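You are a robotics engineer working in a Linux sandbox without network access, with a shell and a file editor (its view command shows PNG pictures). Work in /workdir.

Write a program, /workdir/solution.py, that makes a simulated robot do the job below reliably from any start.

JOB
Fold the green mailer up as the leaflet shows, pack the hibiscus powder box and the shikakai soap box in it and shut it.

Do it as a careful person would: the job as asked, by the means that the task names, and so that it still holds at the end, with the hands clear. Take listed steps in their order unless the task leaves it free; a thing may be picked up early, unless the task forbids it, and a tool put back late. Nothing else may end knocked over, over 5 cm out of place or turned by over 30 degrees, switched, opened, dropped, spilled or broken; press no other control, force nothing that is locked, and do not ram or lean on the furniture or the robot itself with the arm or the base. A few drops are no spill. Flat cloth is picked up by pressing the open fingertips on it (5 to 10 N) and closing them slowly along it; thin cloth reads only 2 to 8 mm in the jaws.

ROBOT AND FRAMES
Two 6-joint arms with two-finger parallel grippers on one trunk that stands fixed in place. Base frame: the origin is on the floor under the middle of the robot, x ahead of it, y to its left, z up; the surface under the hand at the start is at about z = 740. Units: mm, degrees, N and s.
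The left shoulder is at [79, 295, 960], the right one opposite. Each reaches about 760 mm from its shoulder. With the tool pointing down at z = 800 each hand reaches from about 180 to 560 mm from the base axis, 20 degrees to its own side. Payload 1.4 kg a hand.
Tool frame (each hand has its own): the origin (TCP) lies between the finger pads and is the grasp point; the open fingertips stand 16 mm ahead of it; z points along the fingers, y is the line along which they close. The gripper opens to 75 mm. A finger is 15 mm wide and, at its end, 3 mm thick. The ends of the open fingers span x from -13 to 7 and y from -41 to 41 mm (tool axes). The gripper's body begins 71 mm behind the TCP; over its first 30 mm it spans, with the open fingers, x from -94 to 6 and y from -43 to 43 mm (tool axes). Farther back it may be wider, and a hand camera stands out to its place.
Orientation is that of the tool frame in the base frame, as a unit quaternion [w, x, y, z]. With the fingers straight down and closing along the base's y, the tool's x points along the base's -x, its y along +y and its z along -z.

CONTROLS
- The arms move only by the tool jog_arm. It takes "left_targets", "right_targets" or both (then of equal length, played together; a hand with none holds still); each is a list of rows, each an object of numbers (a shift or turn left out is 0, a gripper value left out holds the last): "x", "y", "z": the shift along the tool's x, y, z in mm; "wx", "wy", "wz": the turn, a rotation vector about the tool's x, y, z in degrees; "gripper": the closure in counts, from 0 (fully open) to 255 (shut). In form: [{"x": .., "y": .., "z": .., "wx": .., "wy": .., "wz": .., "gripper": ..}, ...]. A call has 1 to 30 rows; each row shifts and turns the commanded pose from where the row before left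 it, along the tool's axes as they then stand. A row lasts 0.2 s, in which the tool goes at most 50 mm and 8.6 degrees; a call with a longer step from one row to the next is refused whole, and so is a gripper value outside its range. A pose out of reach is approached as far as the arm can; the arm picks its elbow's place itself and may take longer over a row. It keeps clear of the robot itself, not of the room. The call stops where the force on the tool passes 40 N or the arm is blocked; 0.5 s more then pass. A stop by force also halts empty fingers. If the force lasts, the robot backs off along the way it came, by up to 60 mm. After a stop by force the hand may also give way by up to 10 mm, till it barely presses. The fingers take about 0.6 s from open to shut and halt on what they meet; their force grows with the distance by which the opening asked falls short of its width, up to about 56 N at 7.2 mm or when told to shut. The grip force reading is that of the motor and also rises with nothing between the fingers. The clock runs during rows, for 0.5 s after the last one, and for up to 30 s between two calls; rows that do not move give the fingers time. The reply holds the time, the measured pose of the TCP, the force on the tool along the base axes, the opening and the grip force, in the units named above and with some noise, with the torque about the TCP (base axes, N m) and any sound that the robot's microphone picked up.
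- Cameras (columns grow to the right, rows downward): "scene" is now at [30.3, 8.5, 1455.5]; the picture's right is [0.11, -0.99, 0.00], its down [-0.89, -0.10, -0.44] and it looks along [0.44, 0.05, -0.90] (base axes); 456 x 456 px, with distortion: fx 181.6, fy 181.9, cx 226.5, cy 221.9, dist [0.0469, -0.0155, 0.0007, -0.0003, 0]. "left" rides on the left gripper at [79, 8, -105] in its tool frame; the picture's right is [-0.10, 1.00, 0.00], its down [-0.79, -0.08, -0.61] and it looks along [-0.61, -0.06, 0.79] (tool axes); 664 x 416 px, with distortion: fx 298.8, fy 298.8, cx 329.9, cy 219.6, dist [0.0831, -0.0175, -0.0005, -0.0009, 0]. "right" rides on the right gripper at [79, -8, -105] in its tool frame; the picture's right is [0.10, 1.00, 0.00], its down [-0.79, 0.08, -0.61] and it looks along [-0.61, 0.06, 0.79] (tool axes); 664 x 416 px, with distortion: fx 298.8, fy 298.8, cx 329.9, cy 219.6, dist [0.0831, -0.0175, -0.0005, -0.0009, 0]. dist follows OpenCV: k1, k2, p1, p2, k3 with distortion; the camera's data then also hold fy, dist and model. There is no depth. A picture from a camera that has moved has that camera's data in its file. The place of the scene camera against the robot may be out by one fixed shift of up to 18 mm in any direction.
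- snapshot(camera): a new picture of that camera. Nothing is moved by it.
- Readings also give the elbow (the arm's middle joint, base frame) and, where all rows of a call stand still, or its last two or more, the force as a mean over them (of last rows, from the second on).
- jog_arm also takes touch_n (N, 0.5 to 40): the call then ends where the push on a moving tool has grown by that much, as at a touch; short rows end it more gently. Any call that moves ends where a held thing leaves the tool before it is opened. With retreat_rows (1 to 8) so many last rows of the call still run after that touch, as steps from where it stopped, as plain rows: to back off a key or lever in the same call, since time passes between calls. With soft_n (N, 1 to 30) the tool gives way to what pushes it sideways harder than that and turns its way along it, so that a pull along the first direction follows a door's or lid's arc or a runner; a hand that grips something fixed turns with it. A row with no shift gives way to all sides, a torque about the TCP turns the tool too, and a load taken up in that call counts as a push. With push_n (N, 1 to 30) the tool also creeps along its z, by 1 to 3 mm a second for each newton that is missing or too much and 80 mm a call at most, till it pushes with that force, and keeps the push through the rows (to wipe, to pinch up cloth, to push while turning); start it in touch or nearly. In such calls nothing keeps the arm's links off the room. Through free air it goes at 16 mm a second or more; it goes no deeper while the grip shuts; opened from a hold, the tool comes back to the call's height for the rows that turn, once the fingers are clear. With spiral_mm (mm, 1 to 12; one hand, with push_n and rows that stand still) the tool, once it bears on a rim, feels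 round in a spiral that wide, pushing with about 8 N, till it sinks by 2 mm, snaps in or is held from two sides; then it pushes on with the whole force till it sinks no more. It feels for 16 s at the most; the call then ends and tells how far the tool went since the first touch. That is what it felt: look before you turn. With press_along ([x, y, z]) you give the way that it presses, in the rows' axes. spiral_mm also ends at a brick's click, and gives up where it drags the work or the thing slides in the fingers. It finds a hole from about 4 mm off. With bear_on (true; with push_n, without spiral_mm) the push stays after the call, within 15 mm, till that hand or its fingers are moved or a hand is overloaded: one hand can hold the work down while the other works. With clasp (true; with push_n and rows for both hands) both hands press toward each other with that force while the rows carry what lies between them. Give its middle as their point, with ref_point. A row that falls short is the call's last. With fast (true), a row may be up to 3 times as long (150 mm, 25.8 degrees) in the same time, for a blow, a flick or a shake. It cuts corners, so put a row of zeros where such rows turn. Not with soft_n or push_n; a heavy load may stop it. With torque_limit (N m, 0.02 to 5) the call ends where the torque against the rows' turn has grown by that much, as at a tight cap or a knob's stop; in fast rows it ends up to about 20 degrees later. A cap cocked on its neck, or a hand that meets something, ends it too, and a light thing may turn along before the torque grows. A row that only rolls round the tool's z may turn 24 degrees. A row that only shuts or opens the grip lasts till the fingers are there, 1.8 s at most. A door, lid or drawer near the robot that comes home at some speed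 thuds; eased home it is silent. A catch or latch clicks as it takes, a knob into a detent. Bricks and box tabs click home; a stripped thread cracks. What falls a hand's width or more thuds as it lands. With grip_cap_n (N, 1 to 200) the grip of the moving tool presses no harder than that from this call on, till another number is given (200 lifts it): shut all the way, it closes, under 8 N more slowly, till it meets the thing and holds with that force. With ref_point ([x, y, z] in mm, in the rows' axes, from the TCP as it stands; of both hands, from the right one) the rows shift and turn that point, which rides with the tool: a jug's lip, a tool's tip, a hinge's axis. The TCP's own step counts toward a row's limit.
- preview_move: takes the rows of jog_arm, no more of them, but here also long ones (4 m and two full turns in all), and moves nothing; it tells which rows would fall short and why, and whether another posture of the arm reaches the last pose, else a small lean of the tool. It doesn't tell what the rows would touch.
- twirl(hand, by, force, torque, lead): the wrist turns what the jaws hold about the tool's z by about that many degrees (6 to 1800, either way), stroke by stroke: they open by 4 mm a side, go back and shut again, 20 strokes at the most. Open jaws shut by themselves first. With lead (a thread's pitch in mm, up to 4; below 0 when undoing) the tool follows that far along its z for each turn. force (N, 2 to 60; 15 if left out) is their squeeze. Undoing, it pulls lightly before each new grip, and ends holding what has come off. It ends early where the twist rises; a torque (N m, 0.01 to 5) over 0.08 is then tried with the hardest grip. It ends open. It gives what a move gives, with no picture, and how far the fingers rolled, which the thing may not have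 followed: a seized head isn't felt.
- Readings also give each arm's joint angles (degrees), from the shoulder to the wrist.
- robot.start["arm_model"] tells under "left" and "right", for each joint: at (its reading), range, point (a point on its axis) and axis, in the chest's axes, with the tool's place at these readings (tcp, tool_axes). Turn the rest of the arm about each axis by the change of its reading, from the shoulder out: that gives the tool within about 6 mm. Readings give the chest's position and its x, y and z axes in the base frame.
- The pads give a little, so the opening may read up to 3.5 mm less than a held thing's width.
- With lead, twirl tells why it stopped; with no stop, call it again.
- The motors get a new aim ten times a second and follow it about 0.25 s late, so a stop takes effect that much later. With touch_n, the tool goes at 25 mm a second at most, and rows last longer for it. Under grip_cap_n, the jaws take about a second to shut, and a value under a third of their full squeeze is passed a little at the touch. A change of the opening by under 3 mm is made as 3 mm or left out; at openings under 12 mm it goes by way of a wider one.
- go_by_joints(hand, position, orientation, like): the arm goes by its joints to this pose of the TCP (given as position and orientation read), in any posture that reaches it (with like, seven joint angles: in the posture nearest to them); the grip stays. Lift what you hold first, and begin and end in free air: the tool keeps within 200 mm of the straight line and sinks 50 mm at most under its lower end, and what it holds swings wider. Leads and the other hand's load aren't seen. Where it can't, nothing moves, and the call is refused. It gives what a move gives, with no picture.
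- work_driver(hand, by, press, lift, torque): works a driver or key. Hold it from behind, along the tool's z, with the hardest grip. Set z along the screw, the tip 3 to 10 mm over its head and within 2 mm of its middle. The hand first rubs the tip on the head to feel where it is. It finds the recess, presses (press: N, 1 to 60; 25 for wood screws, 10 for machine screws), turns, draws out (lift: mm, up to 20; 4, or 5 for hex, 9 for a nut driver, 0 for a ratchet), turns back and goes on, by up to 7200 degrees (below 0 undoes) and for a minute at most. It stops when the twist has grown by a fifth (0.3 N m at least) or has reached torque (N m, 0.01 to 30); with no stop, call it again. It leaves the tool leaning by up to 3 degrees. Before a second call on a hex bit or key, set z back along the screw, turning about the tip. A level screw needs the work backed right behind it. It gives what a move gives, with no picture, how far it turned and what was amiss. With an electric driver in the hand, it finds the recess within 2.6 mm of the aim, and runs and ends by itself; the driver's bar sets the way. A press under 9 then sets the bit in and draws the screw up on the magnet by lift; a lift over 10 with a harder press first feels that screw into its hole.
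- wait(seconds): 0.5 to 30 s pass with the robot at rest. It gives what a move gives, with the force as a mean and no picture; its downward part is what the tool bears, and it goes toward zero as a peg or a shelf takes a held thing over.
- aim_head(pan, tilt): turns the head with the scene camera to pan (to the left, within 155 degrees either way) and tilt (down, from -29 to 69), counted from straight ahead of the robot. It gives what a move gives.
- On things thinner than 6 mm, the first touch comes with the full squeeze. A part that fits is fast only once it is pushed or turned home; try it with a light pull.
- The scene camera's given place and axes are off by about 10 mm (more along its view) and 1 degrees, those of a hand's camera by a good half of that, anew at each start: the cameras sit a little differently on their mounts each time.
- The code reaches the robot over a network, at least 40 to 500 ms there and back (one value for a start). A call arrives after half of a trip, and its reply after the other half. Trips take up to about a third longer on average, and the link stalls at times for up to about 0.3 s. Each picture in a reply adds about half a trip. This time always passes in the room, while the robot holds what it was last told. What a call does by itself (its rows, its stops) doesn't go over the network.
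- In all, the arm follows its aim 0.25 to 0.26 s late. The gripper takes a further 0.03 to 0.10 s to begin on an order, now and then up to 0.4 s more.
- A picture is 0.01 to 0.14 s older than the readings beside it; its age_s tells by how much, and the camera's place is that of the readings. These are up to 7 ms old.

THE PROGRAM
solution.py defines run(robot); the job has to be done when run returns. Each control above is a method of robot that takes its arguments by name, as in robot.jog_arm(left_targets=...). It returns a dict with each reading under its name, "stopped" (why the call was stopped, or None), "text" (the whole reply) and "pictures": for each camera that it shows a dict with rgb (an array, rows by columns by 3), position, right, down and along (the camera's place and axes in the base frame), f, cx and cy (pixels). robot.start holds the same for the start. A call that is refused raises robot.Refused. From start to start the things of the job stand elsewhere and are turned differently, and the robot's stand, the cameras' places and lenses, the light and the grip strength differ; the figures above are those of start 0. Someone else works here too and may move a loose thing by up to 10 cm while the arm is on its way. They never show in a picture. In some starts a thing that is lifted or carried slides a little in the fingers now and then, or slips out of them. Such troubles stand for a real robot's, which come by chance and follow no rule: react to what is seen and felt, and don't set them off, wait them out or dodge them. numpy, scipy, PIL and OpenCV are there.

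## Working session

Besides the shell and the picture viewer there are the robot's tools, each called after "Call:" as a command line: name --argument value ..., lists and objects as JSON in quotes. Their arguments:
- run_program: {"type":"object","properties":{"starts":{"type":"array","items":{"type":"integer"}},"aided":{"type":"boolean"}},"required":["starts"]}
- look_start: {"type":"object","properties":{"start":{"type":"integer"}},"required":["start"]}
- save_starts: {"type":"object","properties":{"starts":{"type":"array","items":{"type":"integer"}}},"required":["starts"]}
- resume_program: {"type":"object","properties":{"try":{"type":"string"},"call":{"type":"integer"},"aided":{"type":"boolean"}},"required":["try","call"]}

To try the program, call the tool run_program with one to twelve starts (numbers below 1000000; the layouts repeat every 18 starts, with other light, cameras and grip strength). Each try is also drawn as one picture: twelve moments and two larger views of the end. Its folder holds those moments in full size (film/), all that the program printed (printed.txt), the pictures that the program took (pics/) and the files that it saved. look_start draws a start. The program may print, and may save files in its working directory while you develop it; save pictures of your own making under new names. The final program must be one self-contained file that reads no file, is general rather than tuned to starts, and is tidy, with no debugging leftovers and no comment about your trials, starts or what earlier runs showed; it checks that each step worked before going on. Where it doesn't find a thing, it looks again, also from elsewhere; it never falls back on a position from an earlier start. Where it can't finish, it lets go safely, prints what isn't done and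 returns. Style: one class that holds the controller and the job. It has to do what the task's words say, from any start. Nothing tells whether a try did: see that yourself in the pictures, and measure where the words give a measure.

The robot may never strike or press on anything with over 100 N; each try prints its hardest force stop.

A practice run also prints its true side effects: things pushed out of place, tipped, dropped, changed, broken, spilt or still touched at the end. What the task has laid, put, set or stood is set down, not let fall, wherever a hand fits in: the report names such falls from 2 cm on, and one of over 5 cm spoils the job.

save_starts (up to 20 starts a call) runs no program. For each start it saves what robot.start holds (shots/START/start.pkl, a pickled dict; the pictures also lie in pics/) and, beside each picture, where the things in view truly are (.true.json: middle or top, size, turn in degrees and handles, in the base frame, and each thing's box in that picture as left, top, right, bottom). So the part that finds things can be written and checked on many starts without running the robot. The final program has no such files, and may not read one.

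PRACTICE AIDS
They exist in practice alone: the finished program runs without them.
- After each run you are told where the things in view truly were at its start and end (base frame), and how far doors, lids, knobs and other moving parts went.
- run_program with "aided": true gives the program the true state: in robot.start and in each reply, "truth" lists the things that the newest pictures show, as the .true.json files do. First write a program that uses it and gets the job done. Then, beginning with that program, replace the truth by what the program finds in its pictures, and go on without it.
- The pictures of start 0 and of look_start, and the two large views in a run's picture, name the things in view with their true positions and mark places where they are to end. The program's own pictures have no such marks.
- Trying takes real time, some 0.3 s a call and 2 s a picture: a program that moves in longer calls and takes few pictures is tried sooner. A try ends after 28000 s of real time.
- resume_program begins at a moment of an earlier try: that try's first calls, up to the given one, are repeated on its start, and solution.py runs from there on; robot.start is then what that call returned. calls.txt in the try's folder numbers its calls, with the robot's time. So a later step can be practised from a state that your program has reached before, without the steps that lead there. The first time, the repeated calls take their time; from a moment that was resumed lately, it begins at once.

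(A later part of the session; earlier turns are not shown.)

```bash
cd /workdir/dev; sed -n 1,175p prim.py
```

```text
def best(s,h,cands):
    """cands: list of lists of way points; returns the one with the best joint margin"""
    return max(cands,key=lambda ws:min(s.margin(h,w[0]+w[1]@(TIP-w[2]['pt']),w[1]) for w in ws))
def pry(s,h,N,at,out,L,angs,xt,cap=10,f=16,lean=0,gap=3,t=2.5,d=6,dwell=5):
    op=min(75,L+gap+d); D=tool(-Z,x=xt)@Ry(-lean); sg=np.sign(D[:,1]@out); ax=np.cross(out,Z); at=np.array([*at,0.]); cx=5*np.sign(lean); po=np.array([cx,sg*op/2,16])
    def O(d,z,t,F=(0,0,0),op=None): return W(at+out*(L+d)+Z*z,rot(ax,-t)@D,F,po,op)
    def st():
        M,c=s.M(); p,R=s.C.true(h,s.q(h)); o=s.last[h+'_opening']; P=[M.T@(p+R@[cx,k*sg*o/2,16]-c)-at for k in (1,-1)]
        return f"[{' '.join('%.0f'%s.ang[n] for n in N)} g{s.last[h+'_gripper_force']:.0f} o{P[0]@out:.1f},{P[0][2]:.1f} i{P[1]@out:.1f},{P[1][2]:.1f}]"
    s.fly(h,*O(gap,50,t+1,op=op)); s.move(h,O(gap,7,t+1)); s.settle(h)
    s.move(h,O(gap,-5,t+1),W(at+out*(L+gap-op/2)+Z*1.3,rot(ax,-t)@D,-f*Z,(cx,0,16)),step=6); o=[st()]
    s.play({h:[(*s.cmd[h],G(op-(30 if s.LIMIT>0 else 0)))]*5},grip_cap_n=cap); o.append(st())
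    w=s.last[h+'_opening']; hp=np.array([cx,-sg*w/2,16]); ok=True; piv=at+out*(L+gap/2-w)+Z*THICK
    for a in angs:
        s.move(h,W(piv,rot(ax,a-t)@D,-f*Z,hp,**{N[0]:a}),turn=2); o.append(st())
        if s.last[h+'_gripper_force']<2.5: ok=False; break
    if ok and dwell: s.call('wait',seconds=dwell); o.append(st())
    s.guess(**{N[0]:max(0,.55*a-7)}); Ra=rot(ax,a-t); s.grip(h,0,grip_cap_n=200); s.move(h,W(piv+Ra@(Z*8+out*3),Ra@D,(0,0,0),hp),W(piv+Ra@(Z*25+out*8)+Z*20,Ra@D,(0,0,0),hp)); s.sync()
    print(N,*o,'rest',[s.ang[n] for n in N]); return ok
def slide(s,h,d,at=(0,0)):
    R=max((tool(-Z,y=X*k) for k in (1,-1)),key=lambda R:s.margin(h,[*at,0],R))
    s.fly(h,*W([*at,40],R,op=30)); s.move(h,W([*at,12],R)); s.settle(h); s.move(h,W([*at,-5],R),W([*at,2],R,[0,0,-5]),step=8)
    s.move(h,W([at[0]+d[0],at[1]+d[1],2],R,[*(4*unit(d)),-5]),step=10); p=s.tip(h); s.move(h,W(p+Z*5,R),W(p+Z*40,R)); s.snap('scene'); s.sync(); print('slid',s.blank)
def fold_pinch(s,h,N,at,out,L,a0,a1,xt,r=None,f=3):
    """pinch a raised panel by its faces and turn it about its hinge"""
    r=L-18 if r is None else r; ax=np.cross(out,Z); at=np.array([*at,1.35]); D=tool(-Z,x=xt)
    def P(r,a,b,op=None,f=0): return W(at+rot(ax,a)@out*r,rot(ax,b-90)@D,-f*Z,(0,0,16),op)
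    def st(): return f"[{' '.join('%.0f'%s.ang[n] for n in N)} op{s.last[h+'_opening']:.1f}]"
    w=P(L+10,a0-2,28,20); s.fly(h,w[0]+Z*60,*w[1:]); s.move(h,w); s.settle(h); o=[st()]
    s.move(h,P(r,a0+2,28),step=10); o.append(st())
    s.move(h,P(r,28,28,0),P(r,28,28,0),step=10,grip_cap_n=200); o.append(st())
    s.move(h,*[W(at,rot(ax,a-90)@D,-f*Z,(0,0,16+r)) for a in np.linspace(28,a1,int((a1-28)/8)+2)[1:]]); o.append(st()); print(N,*o)
def carry(s,h,to):
    g=s.goal[h]; b0=s.blank.copy(); rows=[]; n=int(max(abs(to[2]-b0[2])/4,np.linalg.norm(to[:2]-b0[:2])/15))+1
    for k in range(n+1):
        s.blank=b0+(to-b0)*k/n; r=s.rows(h,[W(g[0]+Z*6,g[1],pt=g[2]['pt'])],1e3,1e3,None); rows+=r
    s.play({h:rows}); s.move(h,W(g[0],g[1],pt=g[2]['pt']))
GRABS=np.array([(194,0),(-194,0),(105,186),(-105,186),(0,257),(116,-88),(-116,-88),(116,88),(-116,88),(0,30)],float); COM=np.array([0,65.])
def turn2(yaw,p):
    c,n=cs(yaw); return np.stack([c*p[...,0]-n*p[...,1],n*p[...,0]+c*p[...,1]],-1)
def dragged(b,p,d):
    yaw=b[...,2]; r=p-COM
    for _ in range(5):
        w=turn2(yaw,r); yaw=yaw+np.degrees(.74*.93*(w[...,0]*d[...,1]-w[...,1]*d[...,0])/5/(17000+(r*r).sum(-1)))
    return np.concatenate([b[...,:2]+turn2(b[...,2],p)+.9*d-turn2(yaw,p),yaw[...,None]],-1)
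def plan_drag(b,goal,grabs=GRABS):
    A=np.arange(16)*22.5; D=np.concatenate([np.stack(cs(A),1)*L for L in (20,45,80,130,200)]); P=np.repeat(grabs,len(D),0); D=np.tile(D,(len(grabs),1))
    def step(b):
        a=b[...,:2]+turn2(b[...,2],P); e=a+D; b2=dragged(b,P,D)
        ok=lambda y:(np.linalg.norm(a-[60,y],axis=-1)<480)&(np.linalg.norm(e-[60,y],axis=-1)<480)
        bad=~(ok(-300)|ok(300))|(a[...,0]<300)|(e[...,0]<300)|(b2[...,0]<300)
        return b2,np.hypot(np.linalg.norm(b2[...,:2]-goal[:2],axis=-1),((b2[...,2]-goal[2]+180)%360-180)*3.5)+bad*1e4,ok(-300),a
    b1,c1,right,a=step(np.array(b)[None]); k=np.nonzero(c1<1e4)[0]; c2=step(b1[k][:,None])[1].min(1)
    i=k[np.argmin(np.minimum(c1[k],c2+8)+.25*c1[k])]
    return 'right' if right[i] else 'left',P[i],D[i],b1[i]
def place(s,goal,grabs=GRABS,tol=18):
    goal=np.array(goal,float)
    for _ in range(10):
        e=s.blank-goal; e[2]=((e[2]+180)%360-180)*3.5
        if np.linalg.norm(e)<tol: break
        h,p,d,b1=plan_drag(s.blank,goal,grabs); M,c=s.M(); R=M.T@DOWN; d=M.T@[*d,0]; p=np.array([*p,0])
        s.fly(h,*W(p+Z*60,R,op=0)); s.move(h,W(p+Z*8,R),W(p-Z*4,R),W(p+Z,R,-6*Z),step=12); s.move(h,W(p+d+Z,R,unit(d)*3.5-6*Z),step=14)
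        q=s.tip(h); s.move(h,W(q+Z*5,R),W(q+Z*60,R)); s.home(h); s.snap('scene'); s.sync(); print(h,p,d,'want',b1,'got',s.blank)
def aim(t,az,side=1):
    c,n=cs(az); ct,st=cs(t); return tool([st*c,st*n,-ct],x=side*np.array([-n,c,0]))
def A(s,*N): return ' '.join(f'{n}={s.ang[n]:.0f}' for n in N)
def hold(s,h,p,R,f=14,pt=TIP,back=None):
    p=np.array([*p,THICK]); back=Z*70 if back is None else back
    s.fly(h,*W(p+back,R,pt=pt,op=0)); s.move(h,W(p+Z*12,R,pt=pt)); s.settle(h); s.move(h,W(p-Z*8,R,pt=pt),W(p,R,-f*Z,pt),step=8)
def leave(s,h,d=(0,0,90)):
    g=s.goal[h]; pt=g[2]['pt']; s.move(h,W(g[0]+unit(d)*6,g[1],pt=pt),W(g[0]+d,g[1],pt=pt)); s.home(h)
def arc(y0,sg,x,r,a,v=0):
    """point behind a wall hinged at y0 that lies flat toward sg*y"""
    c,n=cs(a); return np.array([x,y0+sg*(r*c+v*n),1.35+r*n-v*c])
def on_panel(name,ang,pt,az,side,tilt=0,lift=0,F=(0,0,0),op=None,depth=8,show=0):
    """fingers on the two faces of a panel; pt: pivot on the flat blank; az: direction in the blank from which the hand comes"""
    Rp,tp=frames(ang)[name]; c,n=cs(az); u=np.array([c,n,0]); R=Rp@rot(np.cross(u,Z),tilt)@tool(-u,x=side*np.array([n,-c,0]))
    return W(Rp@[*pt,lift]+tp,R,F,(0,0,16-depth),op,show,**ang)
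def take(s,h,name,ang,edge,az,side,N,deep=24,t=27,cap=12,op=22):
    """edge: point on the free edge; the panel is raised to t degrees on the lower finger, then pinched"""
    c,n=cs(az); u=np.array([c,n]); e=np.array(edge,float); a0=ang[name]
    def P(d,a,lift,op=None): return on_panel(name,{**ang,name:a},e-u*d,az,side,t-a,lift,op=op,depth=0)
    def st(): return f"[{A(s,*N)} op{s.last[h+'_opening']:.1f} {s.tip(h)-s.goal[h][0]}]"
    w=P(-10,a0,op/2-5,op); s.fly(h,w[0]+Z*50,*w[1:]); s.move(h,w); s.settle(h); o=[st()]
    s.move(h,P(9,a0,op/2-4),step=6); o.append(st())
    s.move(h,P(11,t,op/2-2),P(deep,t,op/2-3),step=8); o.append(st())
    s.move(h,P(deep,t,0,0),P(deep,t,0),P(deep,t,0),P(deep,t,0),step=10,grip_cap_n=cap); o.append(st()); print('take',*o); return e-u*(deep-8)
def lift(s,h,N,at,out,L,angs,xt,t=25,lean=0,op=50,f=1,deep=20):
    """f: the hinge's strength against that of the front wall"""
    ax=np.cross(out,Z); D=rot(ax,-t)@tool(-Z,x=xt)@Ry(-lean); sg=np.sign(D[:,1]@out); at=np.array([*at,1.35]); po=np.array([5*np.sign(lean),sg*op/2,16]); a0=s.ang[N[0]]; k0=L*np.sin(np.radians(a0))
    def P(d,z,F=(0,0,0),op=None): return W(at+out*(L+d)+Z*(z-1.35),D,F,po,op)
    def O(a,d=0,z=0,show=0):
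        Ra=rot(ax,a); e=at+Ra@(out*L-Z*1.35); k=np.interp(a+t,[55,85],[k0,deep]); u=rot(ax,max(a,90-t))@out
        F=Ra@(Z*f*min(.15*(a-a0),.06*a+1)-out*np.interp(a+t,[45,65],[2,0]))
        return W(e-u*k+out*d+Z*z,D,F,po,None,show,**{N[0]:a})
    def st(): return f"[{' '.join('%.0f'%s.ang[n] for n in N)} {s.tip(h)-s.goal[h][0]}]"
    s.fly(h,*P(6,50,op=op)); s.move(h,P(6,8)); s.settle(h); s.move(h,P(6,-3),P(6,0,-1*Z),step=6); o=[st()]
    s.move(h,P(-2,1,-2*out),step=4); o.append(st())
    for aa in angs:
        s.move(h,*[O(a,show=a==aa[-1]) for a in aa],step=6); o.append(st())
    print(N,*o)
    return O
def leaning(t,az,roll):
    """fingers pointing t degrees from down toward az; roll: direction of -x_tool counted from az"""
    c,n=cs(az); return rot([n,-c,0],t)@Rz(az+roll)@DOWN
def pinch_fold(s,h,n,at,out,L,a1,xt,a0,deep=25,op=30,lean=0,f=10,dwell=0,k=1):
    """one hand: slide a finger under the raised panel, pinch it and turn it about its hinge"""
    ax=np.cross(out,Z); at=np.array([*at,1.35]); D=tool(-Z,x=xt)@Ry(-lean); sg=np.sign(D[:,1]@out); t=max(25,a0); po=np.array([0,sg*op/2,16])
    R=lambda a:rot(ax,a-90)@D
    if a0<20:
        d=min(deep,(L*np.sin(np.radians(a0))-2.7)/np.sin(np.radians(t))); e=at+out*L*np.cos(np.radians(a0))+Z*1.35
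        s.fly(h,*W(e+out*8+Z*50,R(t),pt=po,op=op)); s.move(h,W(e+out*8+Z*6,R(t),pt=po)); s.settle(h)
        s.move(h,W(e+out*8,R(t),-1.5*Z,po),W(e-out*(d+4),R(t),-Z-out,po),step=6)
        p=s.tip(h); at=at+out*((p-e)@out+d*np.cos(np.radians(t)))
        s.move(h,W(at+rot(ax,t)@(out*(L-d)-Z*1.35),R(t),pt=po,**{n:t}),step=6)
    else:
        d=deep; P=lambda r,op=None:W(at+rot(ax,t)@(out*r+Z*(op0/2-8)),R(t),op=op); op0=op
        w=P(L+10,op); s.fly(h,w[0]+Z*40,*w[1:]); s.move(h,w); s.settle(h); s.move(h,P(L-d),step=10)
    Q=lambda a,op=None,f=0,r=0,v=0:W(at+rot(ax,a)@(out*r+Z*v),R(a),-f*Z,np.array([0,0,16])+D.T@-Z*(L-d),op,T=ax*k*(f>0)*min(14*(a-a0),6*a+100),**{n:a})
    s.move(h,Q(t,0),Q(t),Q(t),Q(t),step=5,grip_cap_n=200)
    for aa in np.array_split(np.linspace(t,a1,int((a1-t)/8)+2)[1:],3): s.move(h,*[Q(a,f=f) for a in aa],turn=4)
    if dwell: s.call('wait',seconds=dwell)
    b=max(t,a1*.55-3); s.move(h,*[Q(a,f=f*(a-b)/(a1-b)) for a in np.linspace(a1,b,5)[1:]]); s.move(h,Q(b,op),Q(b),Q(b),Q(b,r=d+15),step=10); s.guess(**{n:b}); s.snap(h); s.sync(); print(n,'rest',s.ang[n],s.blank)
def side_ang(k,o,t,i): n='RL'[k<0]; return {'outer'+n:o,'top'+n:t,'inner'+n:i}
def side_pt(k,o,t,i,r,y=0,v=0):
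    """point on the inner wall, r from its hinge, v off its middle plane toward its inner face"""
    R,p=frames(side_ang(k,o,t,i))['inner'+'RL'[k<0]]; return R@[k*(163.1+r),y,v]+p
def side_R(k,a,lean,flip=1):
    """fingers pointing inward along a wall that stands at a degrees; leaning toward the lid"""
    return rot(-k*Y,a-90)@Rx(lean)@tool(-Z,x=flip*Y)
def raise_side(s,h,k,a0,path,lean,flip,y=0,op=30,deep=22,dwell=5):
    n='RL'[k<0]; L=62.2; out=k*X; ax=-k*Y; t=25; R=side_R(k,t,lean,flip); po=np.array([0,np.sign(R[2,1])*-op/2,16]); po[0]=6*np.sign(-R[2,0]) if lean else 0
    d=min(deep,(L*np.sin(np.radians(a0))-2.7)/np.sin(np.radians(t))); e=np.array([k*(163.1+L*np.cos(np.radians(a0))),y,1.35])
    s.fly(h,*W(e+out*8+Z*50,R,pt=po,op=op)); s.move(h,W(e+out*8+Z*6,R,pt=po)); s.settle(h)
    s.move(h,W(e+out*8,R,-1.5*Z,po),W(e-out*(d+2),R,-Z-out,po),step=6)
    def Q(o,t,i,op=None,f=0,r=0,show=0):
        return W(side_pt(k,o,t,i,L-d+r,y),side_R(k,o+t+i,lean,flip),f*rot(ax,o+t+i)@Z,po*[1,0,1],op,show,**side_ang(k,o,t,i))
    s.move(h,W(side_pt(k,0,0,t,L-d,y,-1.35),R,pt=po,**side_ang(k,0,0,t)),step=6)
    s.move(h,Q(0,3,22,0),Q(0,3,22),Q(0,3,22),Q(0,3,22),step=5,grip_cap_n=200)
    for a in path: s.move(h,Q(*a,f=1.5,show=a==path[-1]),turn=4,step=12)
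    if dwell: s.call('wait',seconds=dwell)
    a=np.array(path[-1]); b=np.maximum(.55*a-5,0); s.move(h,*[Q(*(b+(a-b)*u),f=u) for u in (.75,.5,.25,0)],step=15)
    s.move(h,Q(*b,op),Q(*b),Q(*b),Q(*b,r=d+15),step=10); s.snap(h); s.guess(**side_ang(k,*b)); print('raised',A(s,'outer'+n,'top'+n,'inner'+n),s.true_blank)
def roll_way(k,a3,a,op,lean,flip,r=36,y=0,F=None,show=0,gap=0):
    R=side_R(k,a,lean,flip); po=np.array([6*np.sign(-R[2,0]),np.sign(R[:,1]@(-k*X))*(op/2+1),16]); p=side_pt(k,*a3,r,y,-1.35-gap)
    return W(p,R,(0,0,0) if F is None else (k*F[0],0,F[1]),po,op,show,**side_ang(k,*a3))
def roll_side(s,h,k,lean,flip,y=0,r=36):
    n='RL'[k<0]; N=('outer'+n,'top'+n,'inner'+n); a0=[s.ang[n] for n in N]
    Q=lambda *a,**kw:roll_way(k,*a[:3],lean,flip,y=y,r=r,**kw)
    def st(t): print(t,A(s,*N),'e',s.tip(h)-s.goal[h][0],'op',s.last[h+'_opening'],s.last[h+'_gripper_force'],s.true_blank)
    w=Q(a0,28,20,gap=22); s.fly(h,w[0]+Z*40+k*X*25,*w[1:]); s.move(h,w); s.settle(h); s.move(h,Q(a0,28,20),step=8)
    s.move(h,Q(((a0[0]+90)/2,a0[1]+5,a0[2]+8),45,40,F=(-1,0)),Q((90,a0[1]+10,a0[2]+12),60,60,F=(-2,-1),show=1),step=10,turn=5); st('up')
    s.move(h,Q((90,40,30),75,75,F=(-2,-3)),Q((90,60,30),88,75,F=(-1,-4),show=1),step=10,turn=5); st('level')
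    def D(t,i,f): return Q((90,t,i),90,96.5-abs(side_pt(k,90,t,i,r,0,-2.35)[0]),F=f,show=i==45)
    s.move(h,D(75,30,(-1,-4)),D(90,30,(-1,-4)),D(90,45,(-1,-4)),step=6); st('half')
    s.move(h,D(90,60,(-1,-3)),D(90,70,(-1,-3)),step=4); st('low')
    R=side_R(k,90,lean,flip); P=lambda op,f,z=28:W([k*89.9,y,z],R,-f*Z,[6*np.sign(-R[2,0]),0,16],op,T=-k*Y*150)
    s.move(h,P(18,4),P(18,4),P(18,4)); st('18'); s.move(h,P(13,4),P(13,4),P(13,4)); st('13'); s.move(h,P(0,4),P(0,4),P(0,4)); st('shut')
    s.move(h,P(0,15),P(0,15),P(0,15)); st('press'); s.move(h,P(30,0),P(30,0),P(30,0)); st('open'); s.move(h,P(30,0,110))
def front_way(a,D,r,x0=0,op=None,f=0,v=0,T=0,show=0):
    ax=-X; at=np.array([x0,-56.5,1.35]); p=at+rot(ax,a)@(-Y*r+Z*v); F=-f*Z
    return W(p,rot(ax,a-90)@D,F,TIP,op,show,T=ax*T+np.cross(at-p,F),front=a)
def fold_front(s,h,a0,xt,lean,a1=146,x0=0,op=30,dwell=30):
    L=63; ax=-X; out=-Y; at=np.array([x0,-56.5,1.35]); D=tool(-Z,x=xt)@Ry(-lean); sg=np.sign(D[:,1]@out); t=25; po=np.array([6*np.sign(lean),sg*op/2,16]); R=rot(ax,t-90)@D
    d=min(24,(L*np.sin(np.radians(a0))-2.7)/np.sin(np.radians(t))); e=at+out*L*np.cos(np.radians(a0))
    s.fly(h,*W(e+out*8+Z*50,R,pt=po,op=op)); s.move(h,W(e+out*8+Z*6,R,pt=po)); s.settle(h)
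    s.move(h,W(e+out*8,R,-1.5*Z,po),W(e-out*(d+2),R,-Z-out,po),step=6)
    s.move(h,W(at+rot(ax,t)@(out*(L-d)-Z*1.35),R,pt=po,front=t),step=6); r=L-d+6*abs(np.sin(np.radians(lean)))
    Q=lambda a,*b,**k:front_way(a,D,r,x0,*b,**k)
    s.move(h,Q(t,0),Q(t),Q(t),Q(t),step=5,grip_cap_n=200)
    for aa in ((32,40,50,60),(70,80,90,100)): s.move(h,*[Q(a,f=6,T=250) for a in aa],turn=4)
    for aa in ((110,120,128),(136,a1)): s.move(h,*[Q(a,f=8,T=270,show=a==a1) for a in aa],turn=4)
    s.call('wait',seconds=dwell); print('front held',A(s,'front','fearR','fearL'),s.true_blank)
    s.move(h,*[Q(a,f=6*u,T=250*u) for a,u in zip(np.linspace(a1,86,5)[1:],(.75,.5,.25,0))]); return Q
def carry(s,h,to,lift=0):
```

```bash
cd /workdir/dev; sed -n 176,345p prim.py; for e in e31 e32 e33 e40 e42 e44 e45 e46; do echo "## $e"; cat $e.py; done
```

```text
    g=s.goal[h]; b0=s.blank.copy(); to=np.array(to,float); rows=[]; n=int(max(abs(to[2]-b0[2])/3,np.linalg.norm(to[:2]-b0[:2])/12))+1; c0=s.cmd[h]
    for k in range(n+1):
        s.blank=b0+(to-b0)*k/n; rows+=s.rows(h,[W(g[0]+Z*lift,g[1],pt=g[2]['pt'])],45,8,None); s.cmd[h]=rows[-1][:2]
    s.cmd[h]=c0; s.play({h:rows}); s.move(h,W(g[0],g[1],pt=g[2]['pt']))
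def pinch_front(s,h,to,a,x0=22,leans=(0,15,-15,30,-30)):
    b0=s.blank.copy(); to=np.array(to,float)
    def mg(D):
        w=front_way(a,D,40,x0); m=[]
        for u in (0,.5,1): s.blank=b0+(to-b0)*u; m.append(s.margin(h,w[0],w[1]))
        s.blank=b0; return min(m)
    D=max((tool(-Z,x=k*X)@Ry(-l) for k in (1,-1) for l in leans),key=lambda D:min(mg(D),15)+3*-D[2,2]); Q=lambda r,*b,**k:front_way(a,D,r,x0,*b,**k)
    s.fly(h,*Q(110,34)); s.move(h,Q(72)); s.settle(h); s.move(h,Q(40),step=10); s.move(h,Q(40,0),Q(40),Q(40),grip_cap_n=200); return Q
def drag2(s,h,to,f=8,at=(0,20),op=70):
    to=np.array(to,float); b0=s.blank.copy()
    def mg(R):
        m=[]
        for u in (0,.5,1): s.blank=b0+(to-b0)*u; m.append(s.margin(h,[*at,0],R))
        s.blank=b0; return min(m)
    R=max((Rz(a)@DOWN for a in range(0,360,15)),key=mg)
    s.fly(h,*W([*at,40],R,op=op)); s.move(h,W([*at,12],R)); s.settle(h); s.move(h,W([*at,-4],R),W([*at,1],R,-f*Z),step=8)
    n=int(max(abs(to[2]-b0[2])/3,np.linalg.norm(to[:2]-b0[:2])/10))+1; rows=[]; c0=s.cmd[h]
    for k in range(1,n+1):
        s.blank=b0+(to-b0)*k/n; d=s.M()[0].T@[*(to-b0)[:2],0]/n; w=np.radians(to[2]-b0[2])/n; v=np.hypot(np.linalg.norm(d),90*w)+1e-9
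        rows+=s.rows(h,[W([*at,1],R,-f*Z+.45*f*d/v,T=Z*.45*f*8100*w/v)],45,8,None); s.cmd[h]=rows[-1][:2]
    s.cmd[h]=c0; s.play({h:rows}); s.move(h,W([*at,3],R),W([*at,60],R)); s.snap('scene'); s.sync(); print('drag',to,'got',s.blank)
def ear_way(k,wall,wa,a,R,r=42,z=20,off=7,f=0,fz=0,op=0,up=0,show=0):
    n=('fear' if wall=='front' else 'bear')+'RL'[k<0]; Rp,tp=frames({wall:wa,n:a})[n]; sg=-1 if wall=='front' else 1
    return W(Rp@[k*(89.9+r),sg*(56.5+z),-off]+tp+up*np.array([k*.5,0,1.2]),R,f*Rp@Z-fz*Z,TIP,op,show,**{n:a})
def push_ear(s,h,k,wall,dwell=20,a1=150):
    n=('fear' if wall=='front' else 'bear')+'RL'[k<0]; wa=s.ang[wall]; d=1.*(wall=='back')
    def Q(a,wa=89-3*d,**kw):
        u=np.clip((a-50)/65,0,1)
        if d: return ear_way(k,wall,wa-6*u,a,side_R(k,33+30*u,23+21*u,-1),r=42,z=22+5*u,**kw)
        return ear_way(k,wall,wa,a,side_R(k,33,18-8*u,-1),r=37,z=40,**kw)
    s.fly(h,*Q(0,wa,off=22,up=45)); s.move(h,Q(0,wa,off=22)); s.settle(h)
    s.move(h,Q(0),*[Q(a,f=1.5) for a in (15,30)],step=8); s.move(h,*[Q(a,f=1.5,fz=d*a/120) for a in (45,60,75,90)],step=8,turn=4)
    s.move(h,*[Q(a,f=1.5,fz=d,off=5,show=a==a1) for a in (105,120,135,a1)],step=6,turn=4); o=A(s,n,wall); e=s.tip(h)-s.goal[h][0]
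    s.call('wait',seconds=dwell); o+=' | '+A(s,n,wall)
    s.move(h,Q(130,f=1,fz=d),Q(110,f=.6,fz=d),Q(90,f=.3),Q(78),Q(75,off=16),Q(75,off=16,up=50),step=12); s.snap(h); print(o,e,'rest',A(s,n,wall),s.true_blank)
def hold_front(s,h,k,f=15,t=35,x=-42,a=89,to=None):
    R=Rx(90-a)@leaning(t,90-90*k,0); P=lambda z,op=None,f=0,a=a:W([k*x,-56.5-z*np.cos(np.radians(a)),z],R,-f*Z,TIP,op)
    a0=s.ang['front']; s.fly(h,*P(110,30,a=a0)); s.move(h,P(75,a=a0)); s.settle(h); s.move(h,P(36,a=a0),step=10)
    s.move(h,P(36,0),P(36),P(36),P(36),grip_cap_n=200); z=s.tip(h)[2]
    if to is not None: s.move(h,P(z)); carry(s,h,to,1)
    s.move(h,P(z,f=f/2),P(z,f=f),step=5); s.guess(front=a); s.snap('scene'); s.sync(); return P
def free_front(s,h,P):
    s.move(h,P(36),P(36,30),P(36),P(36),P(115),step=20); s.home(h)
def nudge_back(s,h,k,a1=99):
    R=side_R(k,30,10,-1); a0=s.ang['back']
    def Q(a,off=8,x=105,z=0): Rp,tp=frames({'back':a})['back']; return W(Rp@[k*x,186,-off]+tp+Z*z,R,op=0,back=a)
    s.fly(h,*Q(a0,30,190,20)); s.move(h,Q(a0,30)); s.move(h,Q(a0),Q(88),Q(a1),step=6); o=A(s,'back','lid'); s.move(h,Q(90),Q(83),Q(78),step=4); s.move(h,Q(78,20),Q(78,20,190,20)); s.guess(back=83); s.snap('scene'); print('nudge',o,A(s,'back','lid'))
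def let_go(s,h):
    g=s.goal[h]; P=lambda op=None,z=0:W(g[0]+Z*z,g[1],pt=g[2]['pt'],op=op); s.move(h,P(),P(30),P(),P(),P(None,80),step=20); s.home(h)
def roll2(s,h,k,lean=28,r=16,y=0):
    n='RL'[k<0]; N=('outer'+n,'top'+n,'inner'+n,'back','bear'+n,'fear'+n); a0=[s.ang[n] for n in N[:3]]; o='left' if h=='right' else 'right'
    Q=lambda *a,**kw:roll_way(k,*a[:3],lean,-1,y=y,r=r,**kw)
    def st(t): print(t,A(s,*N),'e',s.tip(h)-s.goal[h][0],'F',s.M()[0].T@s.last[h+'_wrist_force'],'op',s.last[h+'_opening'],s.last[h+'_gripper_force'])
    w=Q(a0,28,20,gap=22); s.fly(h,w[0]+Z*40+k*X*25,*w[1:]); s.move(h,w); s.settle(h); s.move(h,Q(a0,28,20),step=8); s.snap(o)
    s.move(h,Q(((a0[0]+90)/2,a0[1]+3,a0[2]+3),45,40,F=(-1,0)),Q((90,a0[1]+5,a0[2]+5),60,60,F=(-2,-1),show=1),step=10,turn=5); st('up')
    for t,i,a,F in ((30,18,70,(-5,-4)),(55,22,80,(-3,-7)),(75,25,88,(-1,-9)),(88,30,90,(1,-9))):
        s.move(h,Q((90,t,i),a,60,F=F),step=5,turn=4)
    st('top')
    def D(i,f,t=90): return Q((90,t,i),90,max(0,94.7-abs(side_pt(k,90,t,i,r,0,-1.35)[0])),F=f)
    s.move(h,*[D(30,(1,-9))]*3,grip_cap_n=200); st('straddle')
    for i in (50,70): s.move(h,*[D(i,(0,-9))]*3); st(i)
    R=side_R(k,90,lean,-1); P=lambda op,f,z=64-r:W([k*90.6,y,z],R,-f*Z,[6*np.sign(-R[2,0]),0,16],op)
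    s.move(h,*[P(0,10)]*4,grip_cap_n=18); st('shut'); s.snap(o)
    s.move(h,*[P(0,20)]*3); st('press'); s.move(h,*[P(0,20)]*3,grip_cap_n=200); st('hard')
    s.move(h,*[P(30,0)]*3); st('open'); s.move(h,P(30,0,120)); s.snap(o)
def lock_side(s,h,k,lean=28,y=3):
    n='RL'[k<0]; N=('outer'+n,'top'+n,'inner'+n,'back'); a0=[42,0,10]; o='left' if h=='right' else 'right'; s.clicks=0
    Q=lambda *a,r=40,**kw:roll_way(k,*a[:3],lean,-1,y=y,r=r,**kw)
    def st(t): print(t,A(s,*N),'e',s.tip(h)-s.goal[h][0],'op',s.last[h+'_opening'],s.last[h+'_gripper_force'])
    w=Q(a0,28,20,gap=22); s.fly(h,w[0]+Z*40+k*X*25,*w[1:]); s.move(h,w); s.settle(h); s.move(h,Q(a0,28,20),step=8); s.snap(o)
    s.move(h,Q(((a0[0]+90)/2,a0[1]+5,a0[2]+8),45,40,F=(-1,0)),Q((90,a0[1]+10,a0[2]+12),60,60,F=(-2,-1)),step=10,turn=5)
    s.move(h,Q((90,35,35),75,75,F=(-2,-3)),Q((90,55,45),88,75,F=(-1,-4)),step=10,turn=5)
    def D(t,i,f): return Q((90,t,i),90,max(0,95.5-abs(side_pt(k,90,t,i,44,0,-1.35)[0])),F=f,r=44)
    for t,i in ((65,55),(72,65),(78,75)): s.move(h,*[D(t,i,(0,-3))]*3,step=5)
    st('down'); R=side_R(k,90,lean,-1); P=lambda op,f,z=24:W([k*90.6,y,z],R,-f*Z,[6*np.sign(-R[2,0]),0,16],op)
    for i in range(3):
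        s.move(h,*[P(0,0)]*8,grip_cap_n=200); st('shut'); s.move(h,*[P(0,0)]*6,grip_cap_n=14); z=s.tip(h)[2]
        for f in (12,20,24,27,30):
            s.move(h,*[P(0,f,z)]*2,step=3)
            if s.tip(h)[2]<10: break
        st(f); s.move(h,*[P(0,0,s.tip(h)[2])]*2,step=3)
        if s.clicks>=2 and i>0: break
        s.move(h,*[P(14,0,s.tip(h)[2])]*3); s.move(h,P(14,0))
    s.move(h,*[P(26,0,s.tip(h)[2])]*3,grip_cap_n=200); s.move(h,P(26,0,120)); s.snap(o); st('end'); s.guess(**side_ang(k,90,85,95))
def side(s,k,to=None):
    h,o=('right','left')[::k]; n='RL'[k<0]; N=('inner'+n,'top'+n,'outer'+n)
    P=hold_front(s,o,k,18,t=42,to=to)
    pry(s,h,N,(163.1*k,0),X*k,62.2,(15,25,33),-Y,lean=26,dwell=3,d=0); s.guess(**{N[0]:10}); assert s.ang[N[0]]+s.ang[N[1]]>4
    raise_side(s,h,k,s.ang[N[0]]+s.ang[N[1]],((12,5,20),(30,5,20),(50,5,20),(70,5,20),(82,4,18)),30,-1,y=-5)
    assert s.ang[N[2]]>20
    lock_side(s,h,k); s.home(h); free_front(s,o,P); s.snap('scene'); s.sync()
BW={'h':52,'s':48}
def box_R(yaw,lean,flip): return Rz(yaw)@Ry(-lean)@tool(-Z,x=flip*X)
def pick(s,h,b,lean,flip,turn=0):
    """the long side of the box runs along yaw; lean: fingers point that way"""
    M,c=s.M(); p=M.T@(s.box[b][:3]-c); p[2]=0; R=box_R(s.box[b][3]+turn-s.blank[2],lean,flip); P=lambda z,op=None:W(p+Z*z,R,pt=(0,0,10),op=op)
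    s.fly(h,*P(80,75)); s.move(h,P(35)); s.settle(h); s.move(h,P(11),step=10); s.move(h,P(11,0),*[P(11)]*6,grip_cap_n=15); print('pick',s.last[h+'_opening'],s.last[h+'_gripper_force']); s.move(h,P(90),step=15)
def put(s,h,b,p,yaw,lean,flip,z0=0,over=110):
    R=box_R(yaw,lean,flip); P=lambda z,op=None:W([*p,z0+z],R,pt=(0,0,10),op=op)
    s.fly(h,*P(over)); s.move(h,P(over-15)); s.settle(h); s.move(h,P(25),step=12); s.settle(h,1.5,1); s.move(h,P(9),step=6); s.move(h,P(10,BW[b]+6),P(10),P(10),P(10),P(over),step=15); s.snap(h); print('put',s.box[b],s.true_blank)
def park(s,h,b,to,yaw,turn=0):
    M,c=s.M(); pick(s,h,b,0,-1,turn); put(s,h,b,(M.T@(np.array([*to,TABLE])-c))[:2],yaw-s.blank[2],0,-1,over=60)
def fold_tuck(s,h,k,a1=76):
    def P(a,d=0,op=None,u=0,show=0):
        p,R,o=on_panel('tuck',dict(back=89,tuck=a),(k*(57+d*.707),264.7+d*.707),90-45*k,k,op=op,depth=0,show=show); F=u*(Y*1.2-Z*3)
        return W(p,R,F,TIP,op,show,T=X*215*u+np.cross([p[0],57,174]-p,F),tuck=a)
    s.fly(h,*P(0,60,36)); s.move(h,P(0,30)); s.settle(h); s.move(h,P(0),step=10); s.move(h,P(0,0,0),P(0),P(0),P(0),grip_cap_n=200)
    s.move(h,P(15,u=.8),*[P(a,u=1,show=a==a1) for a in (25,35,45,55,65,a1)],turn=4); o=A(s,'tuck','lid'); s.call('wait',seconds=5)
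    s.move(h,P(60,u=.5),P(42),P(42,0,36),P(42),P(42),P(42,45),turn=5); s.snap(h); s.guess(tuck=42); print('tuck1',o,'rest',A(s,'tuck','lid','back'))
def press_tuck(s,h,k,a1=155,dwell=30):
    def Q(a,off=2,u=0,show=0):
        Rp,tp=frames(dict(back=89,tuck=a))['tuck']; p=Rp@[k*25,229.3+47,-off]+tp; d=unit(np.array([p[0],57,64])-p); arm=abs(np.cross([p[0],57,174]-p,d)[0])
        t=np.interp(a,[40,155],[22,62]); return W(p,Ry(25*k)@Rx(t)@tool(-Z,x=-Y),d*u*215/arm,TIP,0,show,tuck=a)
    s.fly(h,*Q(42,40)); s.move(h,Q(42,16)); s.settle(h); s.move(h,Q(42),Q(55,u=.3),Q(70,u=.8),step=6)
    for aa in ((80,90,100),(110,120,130),(140,148,a1)): s.move(h,*[Q(a,u=1,show=a==a1) for a in aa],step=6,turn=4); print('tuck2',aa[-1],A(s,'tuck','lid','back'),s.tip(h)-s.goal[h][0])
    s.call('wait',seconds=dwell); s.move(h,Q(140,u=.75),Q(120,u=.45),Q(100,u=.15),Q(85),Q(85,30),step=8); s.snap(h); s.guess(tuck=88); print('rest',A(s,'tuck','lid','back'))
def push_wing(s,h,k,a1=155,dwell=20):
    n='wing'+'RL'[k<0]
    def Q(a,off=7,f=0,up=0,show=0):
        ang={'back':89,'lid':3*f*np.cos(np.radians(a)),n:a}; Rp,tp=frames(ang)[n]; u=np.clip((a-50)/80,0,1)
        return W(Rp@[k*(82+44),180,-off]+tp+up*k*X,side_R(k,33,15+25*u,-1),f*Rp@Z,TIP,0,show,**ang)
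    s.fly(h,*Q(0,24,up=40)); s.move(h,Q(0,24)); s.settle(h); s.move(h,Q(0),Q(10,f=2),Q(25,f=3),Q(45,f=3),step=8)
    for aa in ((60,75,90),(105,120),(135,a1)): s.move(h,*[Q(a,5,3,show=a==a1) for a in aa],step=6,turn=4); print(n,aa[-1],A(s,n,'lid','back','tuck'),s.tip(h)-s.goal[h][0])
    s.call('wait',seconds=dwell); s.move(h,Q(130,f=1.5),Q(110,f=.7),Q(90,f=.2),Q(78),Q(75,16),Q(75,16,up=50),step=12); s.snap(h); s.guess(**{n:90}); print('rest',A(s,n,'lid','back','tuck'))
def fold_wing(s,h,k,a1=102,az=35):
    n='wing'+'RL'[k<0]; base={m:s.ang[m] for m in('back','lid')}; c,sn=cs(az)
    def P(a,d=0,op=None,u=0,show=0):
        p,R,o=on_panel(n,{**base,n:a},(k*(114+d*c),182+d*sn),90-(90-az)*k,k,op=op,depth=0)
        return W(p,R,0*Z,TIP,op,show,T=-k*Z*190*u,**{n:a})
    a0=s.ang[n]; s.fly(h,*P(a0,65,36)); s.move(h,P(a0,35)); s.settle(h); s.move(h,P(a0),step=10); s.move(h,P(a0,0,0),P(a0),P(a0),P(a0),grip_cap_n=200)
    s.move(h,P(a0+15,u=.8),*[P(a,u=1,show=a==a1) for a in np.linspace(a0+25,a1,9)],turn=4); o=A(s,n,'lid'); s.call('wait',seconds=3); b=.56*a1
    s.move(h,P((a1+b)/2,u=.5),P(b),P(b,0,36),P(b),P(b),P(b,50),turn=5); s.snap(h); s.guess(**{n:b}); print(n,o,'rest',A(s,n,'lid','back'))
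def squeeze(s,h,k,n,a1,lean,dwell=25,M=200,keep=False):
    Rp,tp=frames(s.ang)['lid']; wing=n!='tuck'; a0=s.ang[n]
    H,u,e=((k*82,183,0),-k*X,Y) if wing else ((k*20,229.3,0),-Y,k*X); c,sn=cs(lean); R=Rp@tool(u*c-e*sn,x=(e*c+u*sn)*(-1 if wing else 1))
    def Q(a,r=44,f=0,gap=1,off=0,show=0,op=None):
        ca,sa=cs(a); d=r*sa-1.35*ca; dep=-r*ca-1.35*sa-6*sn-off; op=op or d+1.35+gap
        F=f*M/r*(u*sa+Z*ca*(a<90))
        return W(Rp@(H+u*dep+Z*(d-op/2))+tp,R,Rp@F,TIP,op,show,**{n:a})
    s.fly(h,*Q(a0,gap=10,off=45)); s.move(h,Q(a0,gap=10,off=16)); s.settle(h)
    def st(t): print(n,t,A(s,n,'lid','back'),s.tip(h)-s.goal[h][0],s.last[h+'_opening'],s.last[h+'_gripper_force'])
    s.move(h,*[Q(a,f=np.interp(a,[a0,a0+35],[.1,.9]),gap=10) for a in np.linspace(a0,90,5)],step=5); st(90)
    s.move(h,Q(102,f=1,gap=8),Q(114,f=1,gap=5),Q(126,f=1,gap=1),step=4); st(126)
    s.move(h,Q(138,f=1),Q(138,f=1),Q(150,42,f=1),Q(150,42,f=1),step=4,grip_cap_n=20); st(150)
    if keep:
        p=Q(a1,40)[0]; s.move(h,*[W(p,R,op=0)]*8,grip_cap_n=200); st(a1); return R,p
    s.move(h,*[Q(a1,40,f=1)]*4); st(a1)
    s.call('wait',seconds=dwell); st('held')
    s.move(h,*[Q(150,42,f=.8)]*2,*[Q(135,f=.6)]*2,*[Q(125,f=.4,gap=4)]*2,*[Q(116,f=.3,gap=10,op=54)]*2,step=6,grip_cap_n=200); s.move(h,Q(100,gap=10,op=54),Q(80,gap=10,op=54),step=2); s.move(h,Q(80,gap=10,off=45,op=54)); s.snap(h); s.guess(**{n:.59*a1}); st('rest')
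def pack(s,h,b,x,turn):
    pick(s,h,b,31,-1,turn); R=box_R(90,31,-1); P=lambda z,y=1,op=None:W([x,y,2.7+z],R,pt=(0,0,10),op=op)
    s.fly(h,*P(130,-70)); s.move(h,P(105,-15),P(90,-4)); s.settle(h); s.move(h,P(30),step=12); s.settle(h,1.5,1); s.move(h,P(9),step=6); s.move(h,P(10,op=BW[b]+6),P(10),P(10),P(10),P(90,-4),P(130,-70),step=15); s.snap(h); print('put',s.box[b],s.true_blank)

def shut(s,h,k,R,p,a1=66):
    o='left' if h=='right' else 'right'; H=np.array([0,57,64.4]); a0=s.ang['lid']; N=('lid','tuck','wingR','wingL','back','front')
    def st(t,h=h): print(t,A(s,*N),s.tip(h)-s.goal[h][0],s.last[h+'_opening'],s.true_blank)
    def Q(a,u=1,op=None,d=0,v=0,show=0,t=172):
        M=Rx(a-a0); q=H+M@(p-H-Y*v)-M@R[:,2]*d; F=-6*u*Z
        return W(q,M@R,F,TIP,op,show,T=X*230*u+np.cross(H*[0,1,1]-q*[0,1,1],F),lid=a,tuck=t)
    for aa in ((8,16,24),(32,40,48),(56,a1)): s.move(h,*[Q(a,show=a==a1) for a in aa],turn=3); st(aa[-1])
    s.call('wait',seconds=20); RB=Ry(-35*k)@Rx(10)@tool(-Z,x=-k*X)
    def B(a,off=1.5,f=0,r=75,show=0): M=Rx(a); return W(H+M@[-k*45,off,r],RB,-f*Z,TIP,0,show,lid=a)
    s.fly(o,*B(a1,60)); s.move(o,B(a1,14)); s.settle(o); s.move(o,B(a1,0,3,show=1),step=4); st('B on',o)
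    s.move(h,*[Q(a1,0,16,v=5,t=160)]*3,Q(a1,0,26,v=10,t=145),Q(a1,0,d=25,v=10,t=120),Q(a1,0,d=50,v=10,t=104),Q(a1,0,d=55,v=-30,t=104),step=8); s.snap(h); st('A off')
    s.move(o,B(75,0,3),B(83,0,4),B(90,0,6),step=4); st('down',o); s.move(o,B(92,0,12),B(92,0,12)); st('press',o); s.call('wait',seconds=30)
    s.move(o,B(90,0,3),B(88),B(80),step=2); s.move(o,B(80,60)); s.home(h,o); s.snap('scene'); st('end'); s.call('wait',seconds=30); s.snap('scene'); st('end')
## e31
def run(robot):
    s=Ctl(robot,('055_start13','pried')); h='right'; s.mark()
    Q=fold_front(s,h,s.ang['front'],-X,LEAN,x0=22,a1=145); s.map(-45,-30,-15,0,15,30)
    s.move(h,Q(86,0),Q(86),grip_cap_n=200); carry(s,h,(400,-80,-55),2); s.move(h,Q(86,30),Q(86),Q(86)); leave(s,h); s.snap('scene'); s.sync(); print(A(s,'front','fearR'),s.blank)
    Q=pinch_front(s,h,(390,-20,-90),s.ang['front'])
    carry(s,h,(390,-20,-90),2); s.move(h,Q(40,30),Q(40),Q(40),Q(90)); s.home(h); s.snap('scene'); s.sync(); print(A(s,'front','fearR'),s.blank); s.save('front')
LEAN=30
## e32
def run(robot):
    s=Ctl(robot,('056_start13','front')); h='right'; N=('back','lid','wingR','bearR','bearL','front')
    def say(t): print(t,s.tip(h)-s.goal[h][0],A(s,*N),s.true_blank,s.last[h+'_opening'],s.last[h+'_gripper_force'])
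    pry(s,h,['wingR','lid'],(82,186),X,54,(15,26),-Y,lean=30,dwell=3); s.guess(wingR=9); assert s.ang['wingR']>5
    hold(s,'left',(-45,-10),leaning(25,0,0),14); s.sync()
    pt=take(s,h,'wingR',{'wingR':s.ang['wingR']},(136,178),-25,1,N[:3],cap=10)
    def P(a,w,b,f=0,op=None,d=0):
        p=on_panel('wingR',dict(back=a,wingR=w),pt+d*np.array(cs(b)),b,1,show=a in(90,156),op=op,F=-f*Z)
        return (p[0],on_panel('wingR',dict(back=min(a,130+(a-130)*.4),wingR=w),pt,b,1)[1],p[2])
    for ks in (((15,27,-22),(30,25,-10)),((45,22,3),(60,18,15)),((75,12,25),(90,5,28,1))):
        s.move(h,*[P(*k) for k in ks],step=14,turn=6); say(ks[-1][0])
    s.move(h,P(92,5,28,5)); s.move('left',W((-45,-10,12),s.goal['left'][1]),W((-60,-8,70),s.goal['left'][1]),W((-200,-8,70),s.goal['left'][1]))
    R=leaning(35,0,0); s.move("left",W((-200,0,12),R),W((-200,0,-6),R),W((-200,0,2),R,-14*Z),step=10); say('alone')
    for ks in (((105,0,28,4),(120,-5,26,4)),((135,-10,24,4),(145,-10,22,4)),((156,-10,22,4),)):
        s.move(h,*[P(*k) for k in ks],step=10,turn=6); say(ks[-1][0])
    s.snap('scene'); s.call('wait',seconds=30); say('held')
    s.move(h,P(145,-10,22,3),P(120,-5,26,2),P(100,0,28),P(88,0,28),step=14); s.move(h,P(88,0,28,0,40),P(88,0,28,0,40),P(88,0,28,0,40,70),grip_cap_n=200)
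    s.home(h); leave(s,'left'); s.snap('scene'); s.sync(); say('rest'); s.save('back')
## e33
def run(robot):
    s=Ctl(robot,('057_start13','back')); s.ang['back']=83
    for k,h,o in ((1,'right','left'),(-1,'left','right')):
        P=hold_front(s,o,k,to=(415,-10,-90) if k>0 else None,t=40)
        push_ear(s,h,k,'back'); push_ear(s,h,k,'front')
        if k<0: nudge_back(s,h,k)
        s.home(h); free_front(s,o,P); s.snap('scene'); s.sync()
    s.save('ears')
## e40
def run(robot):
    s=Ctl(robot,('065_start13','ears'))
    side(s,1); s.save('sideR'); side(s,-1); s.save('tray')
## e42
def run(robot):
    s=Ctl(robot,('069_start13','sideR'))
    park(s,'left','s',(490,300),0,180); s.home('left')
    side(s,-1,(415,-70,-90)); s.save('tray')
## e44
def run(robot):
    s=Ctl(robot,('071_start13','tray')); s.box['s']=np.array([489,297,749,180.]); h='left'; s.ang.update(back=89,lid=0,tuck=0,wingR=0,wingL=0)
    for b,x,turn in (('h',30,0),('s',-32,180)): pack(s,h,b,x,turn)
    s.home(h); s.snap('scene'); s.sync(); s.save('packed')
    P=hold_front(s,'left',1,t=42,to=(410,-40,-90)); fold_wing(s,'right',1); squeeze(s,'right',1,'wingR',153,25); s.home('right'); free_front(s,'left',P); s.snap('scene'); s.sync(); s.save('wingR')
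    P=hold_front(s,'right',-1,t=42,to=(410,20,-90)); fold_wing(s,'left',-1); squeeze(s,'left',-1,'wingL',153,25); s.save('wingL')
    fold_tuck(s,'left',-1); squeeze(s,'left',-1,'tuck',177,40,M=215); s.home('left');  s.snap('scene'); s.sync(); s.save('tucked')
## e45
def run(robot):
    s=Ctl(robot,('073_start13','packed'))
    P=hold_front(s,'left',1,t=42,to=(420,-40,-90)); fold_wing(s,'right',1); squeeze(s,'right',1,'wingR',153,25); s.home('right'); free_front(s,'left',P); s.snap('scene'); s.sync(); s.save('wingR')
    P=hold_front(s,'right',-1,t=42,to=(415,5,-90)); fold_wing(s,'left',-1); squeeze(s,'left',-1,'wingL',153,25); s.save('wingL')
    fold_tuck(s,'left',-1); s.save('tuck1'); g=squeeze(s,'left',-1,'tuck',177,40,M=215,keep=True); free_front(s,'right',P); shut(s,'left',-1,*g)
## e46
def run(robot):
    s=Ctl(robot,('074_start13','tuck1'))
    g=squeeze(s,'left',-1,'tuck',177,40,M=215,keep=True); let_go(s,'right'); shut(s,'left',-1,*g)
```

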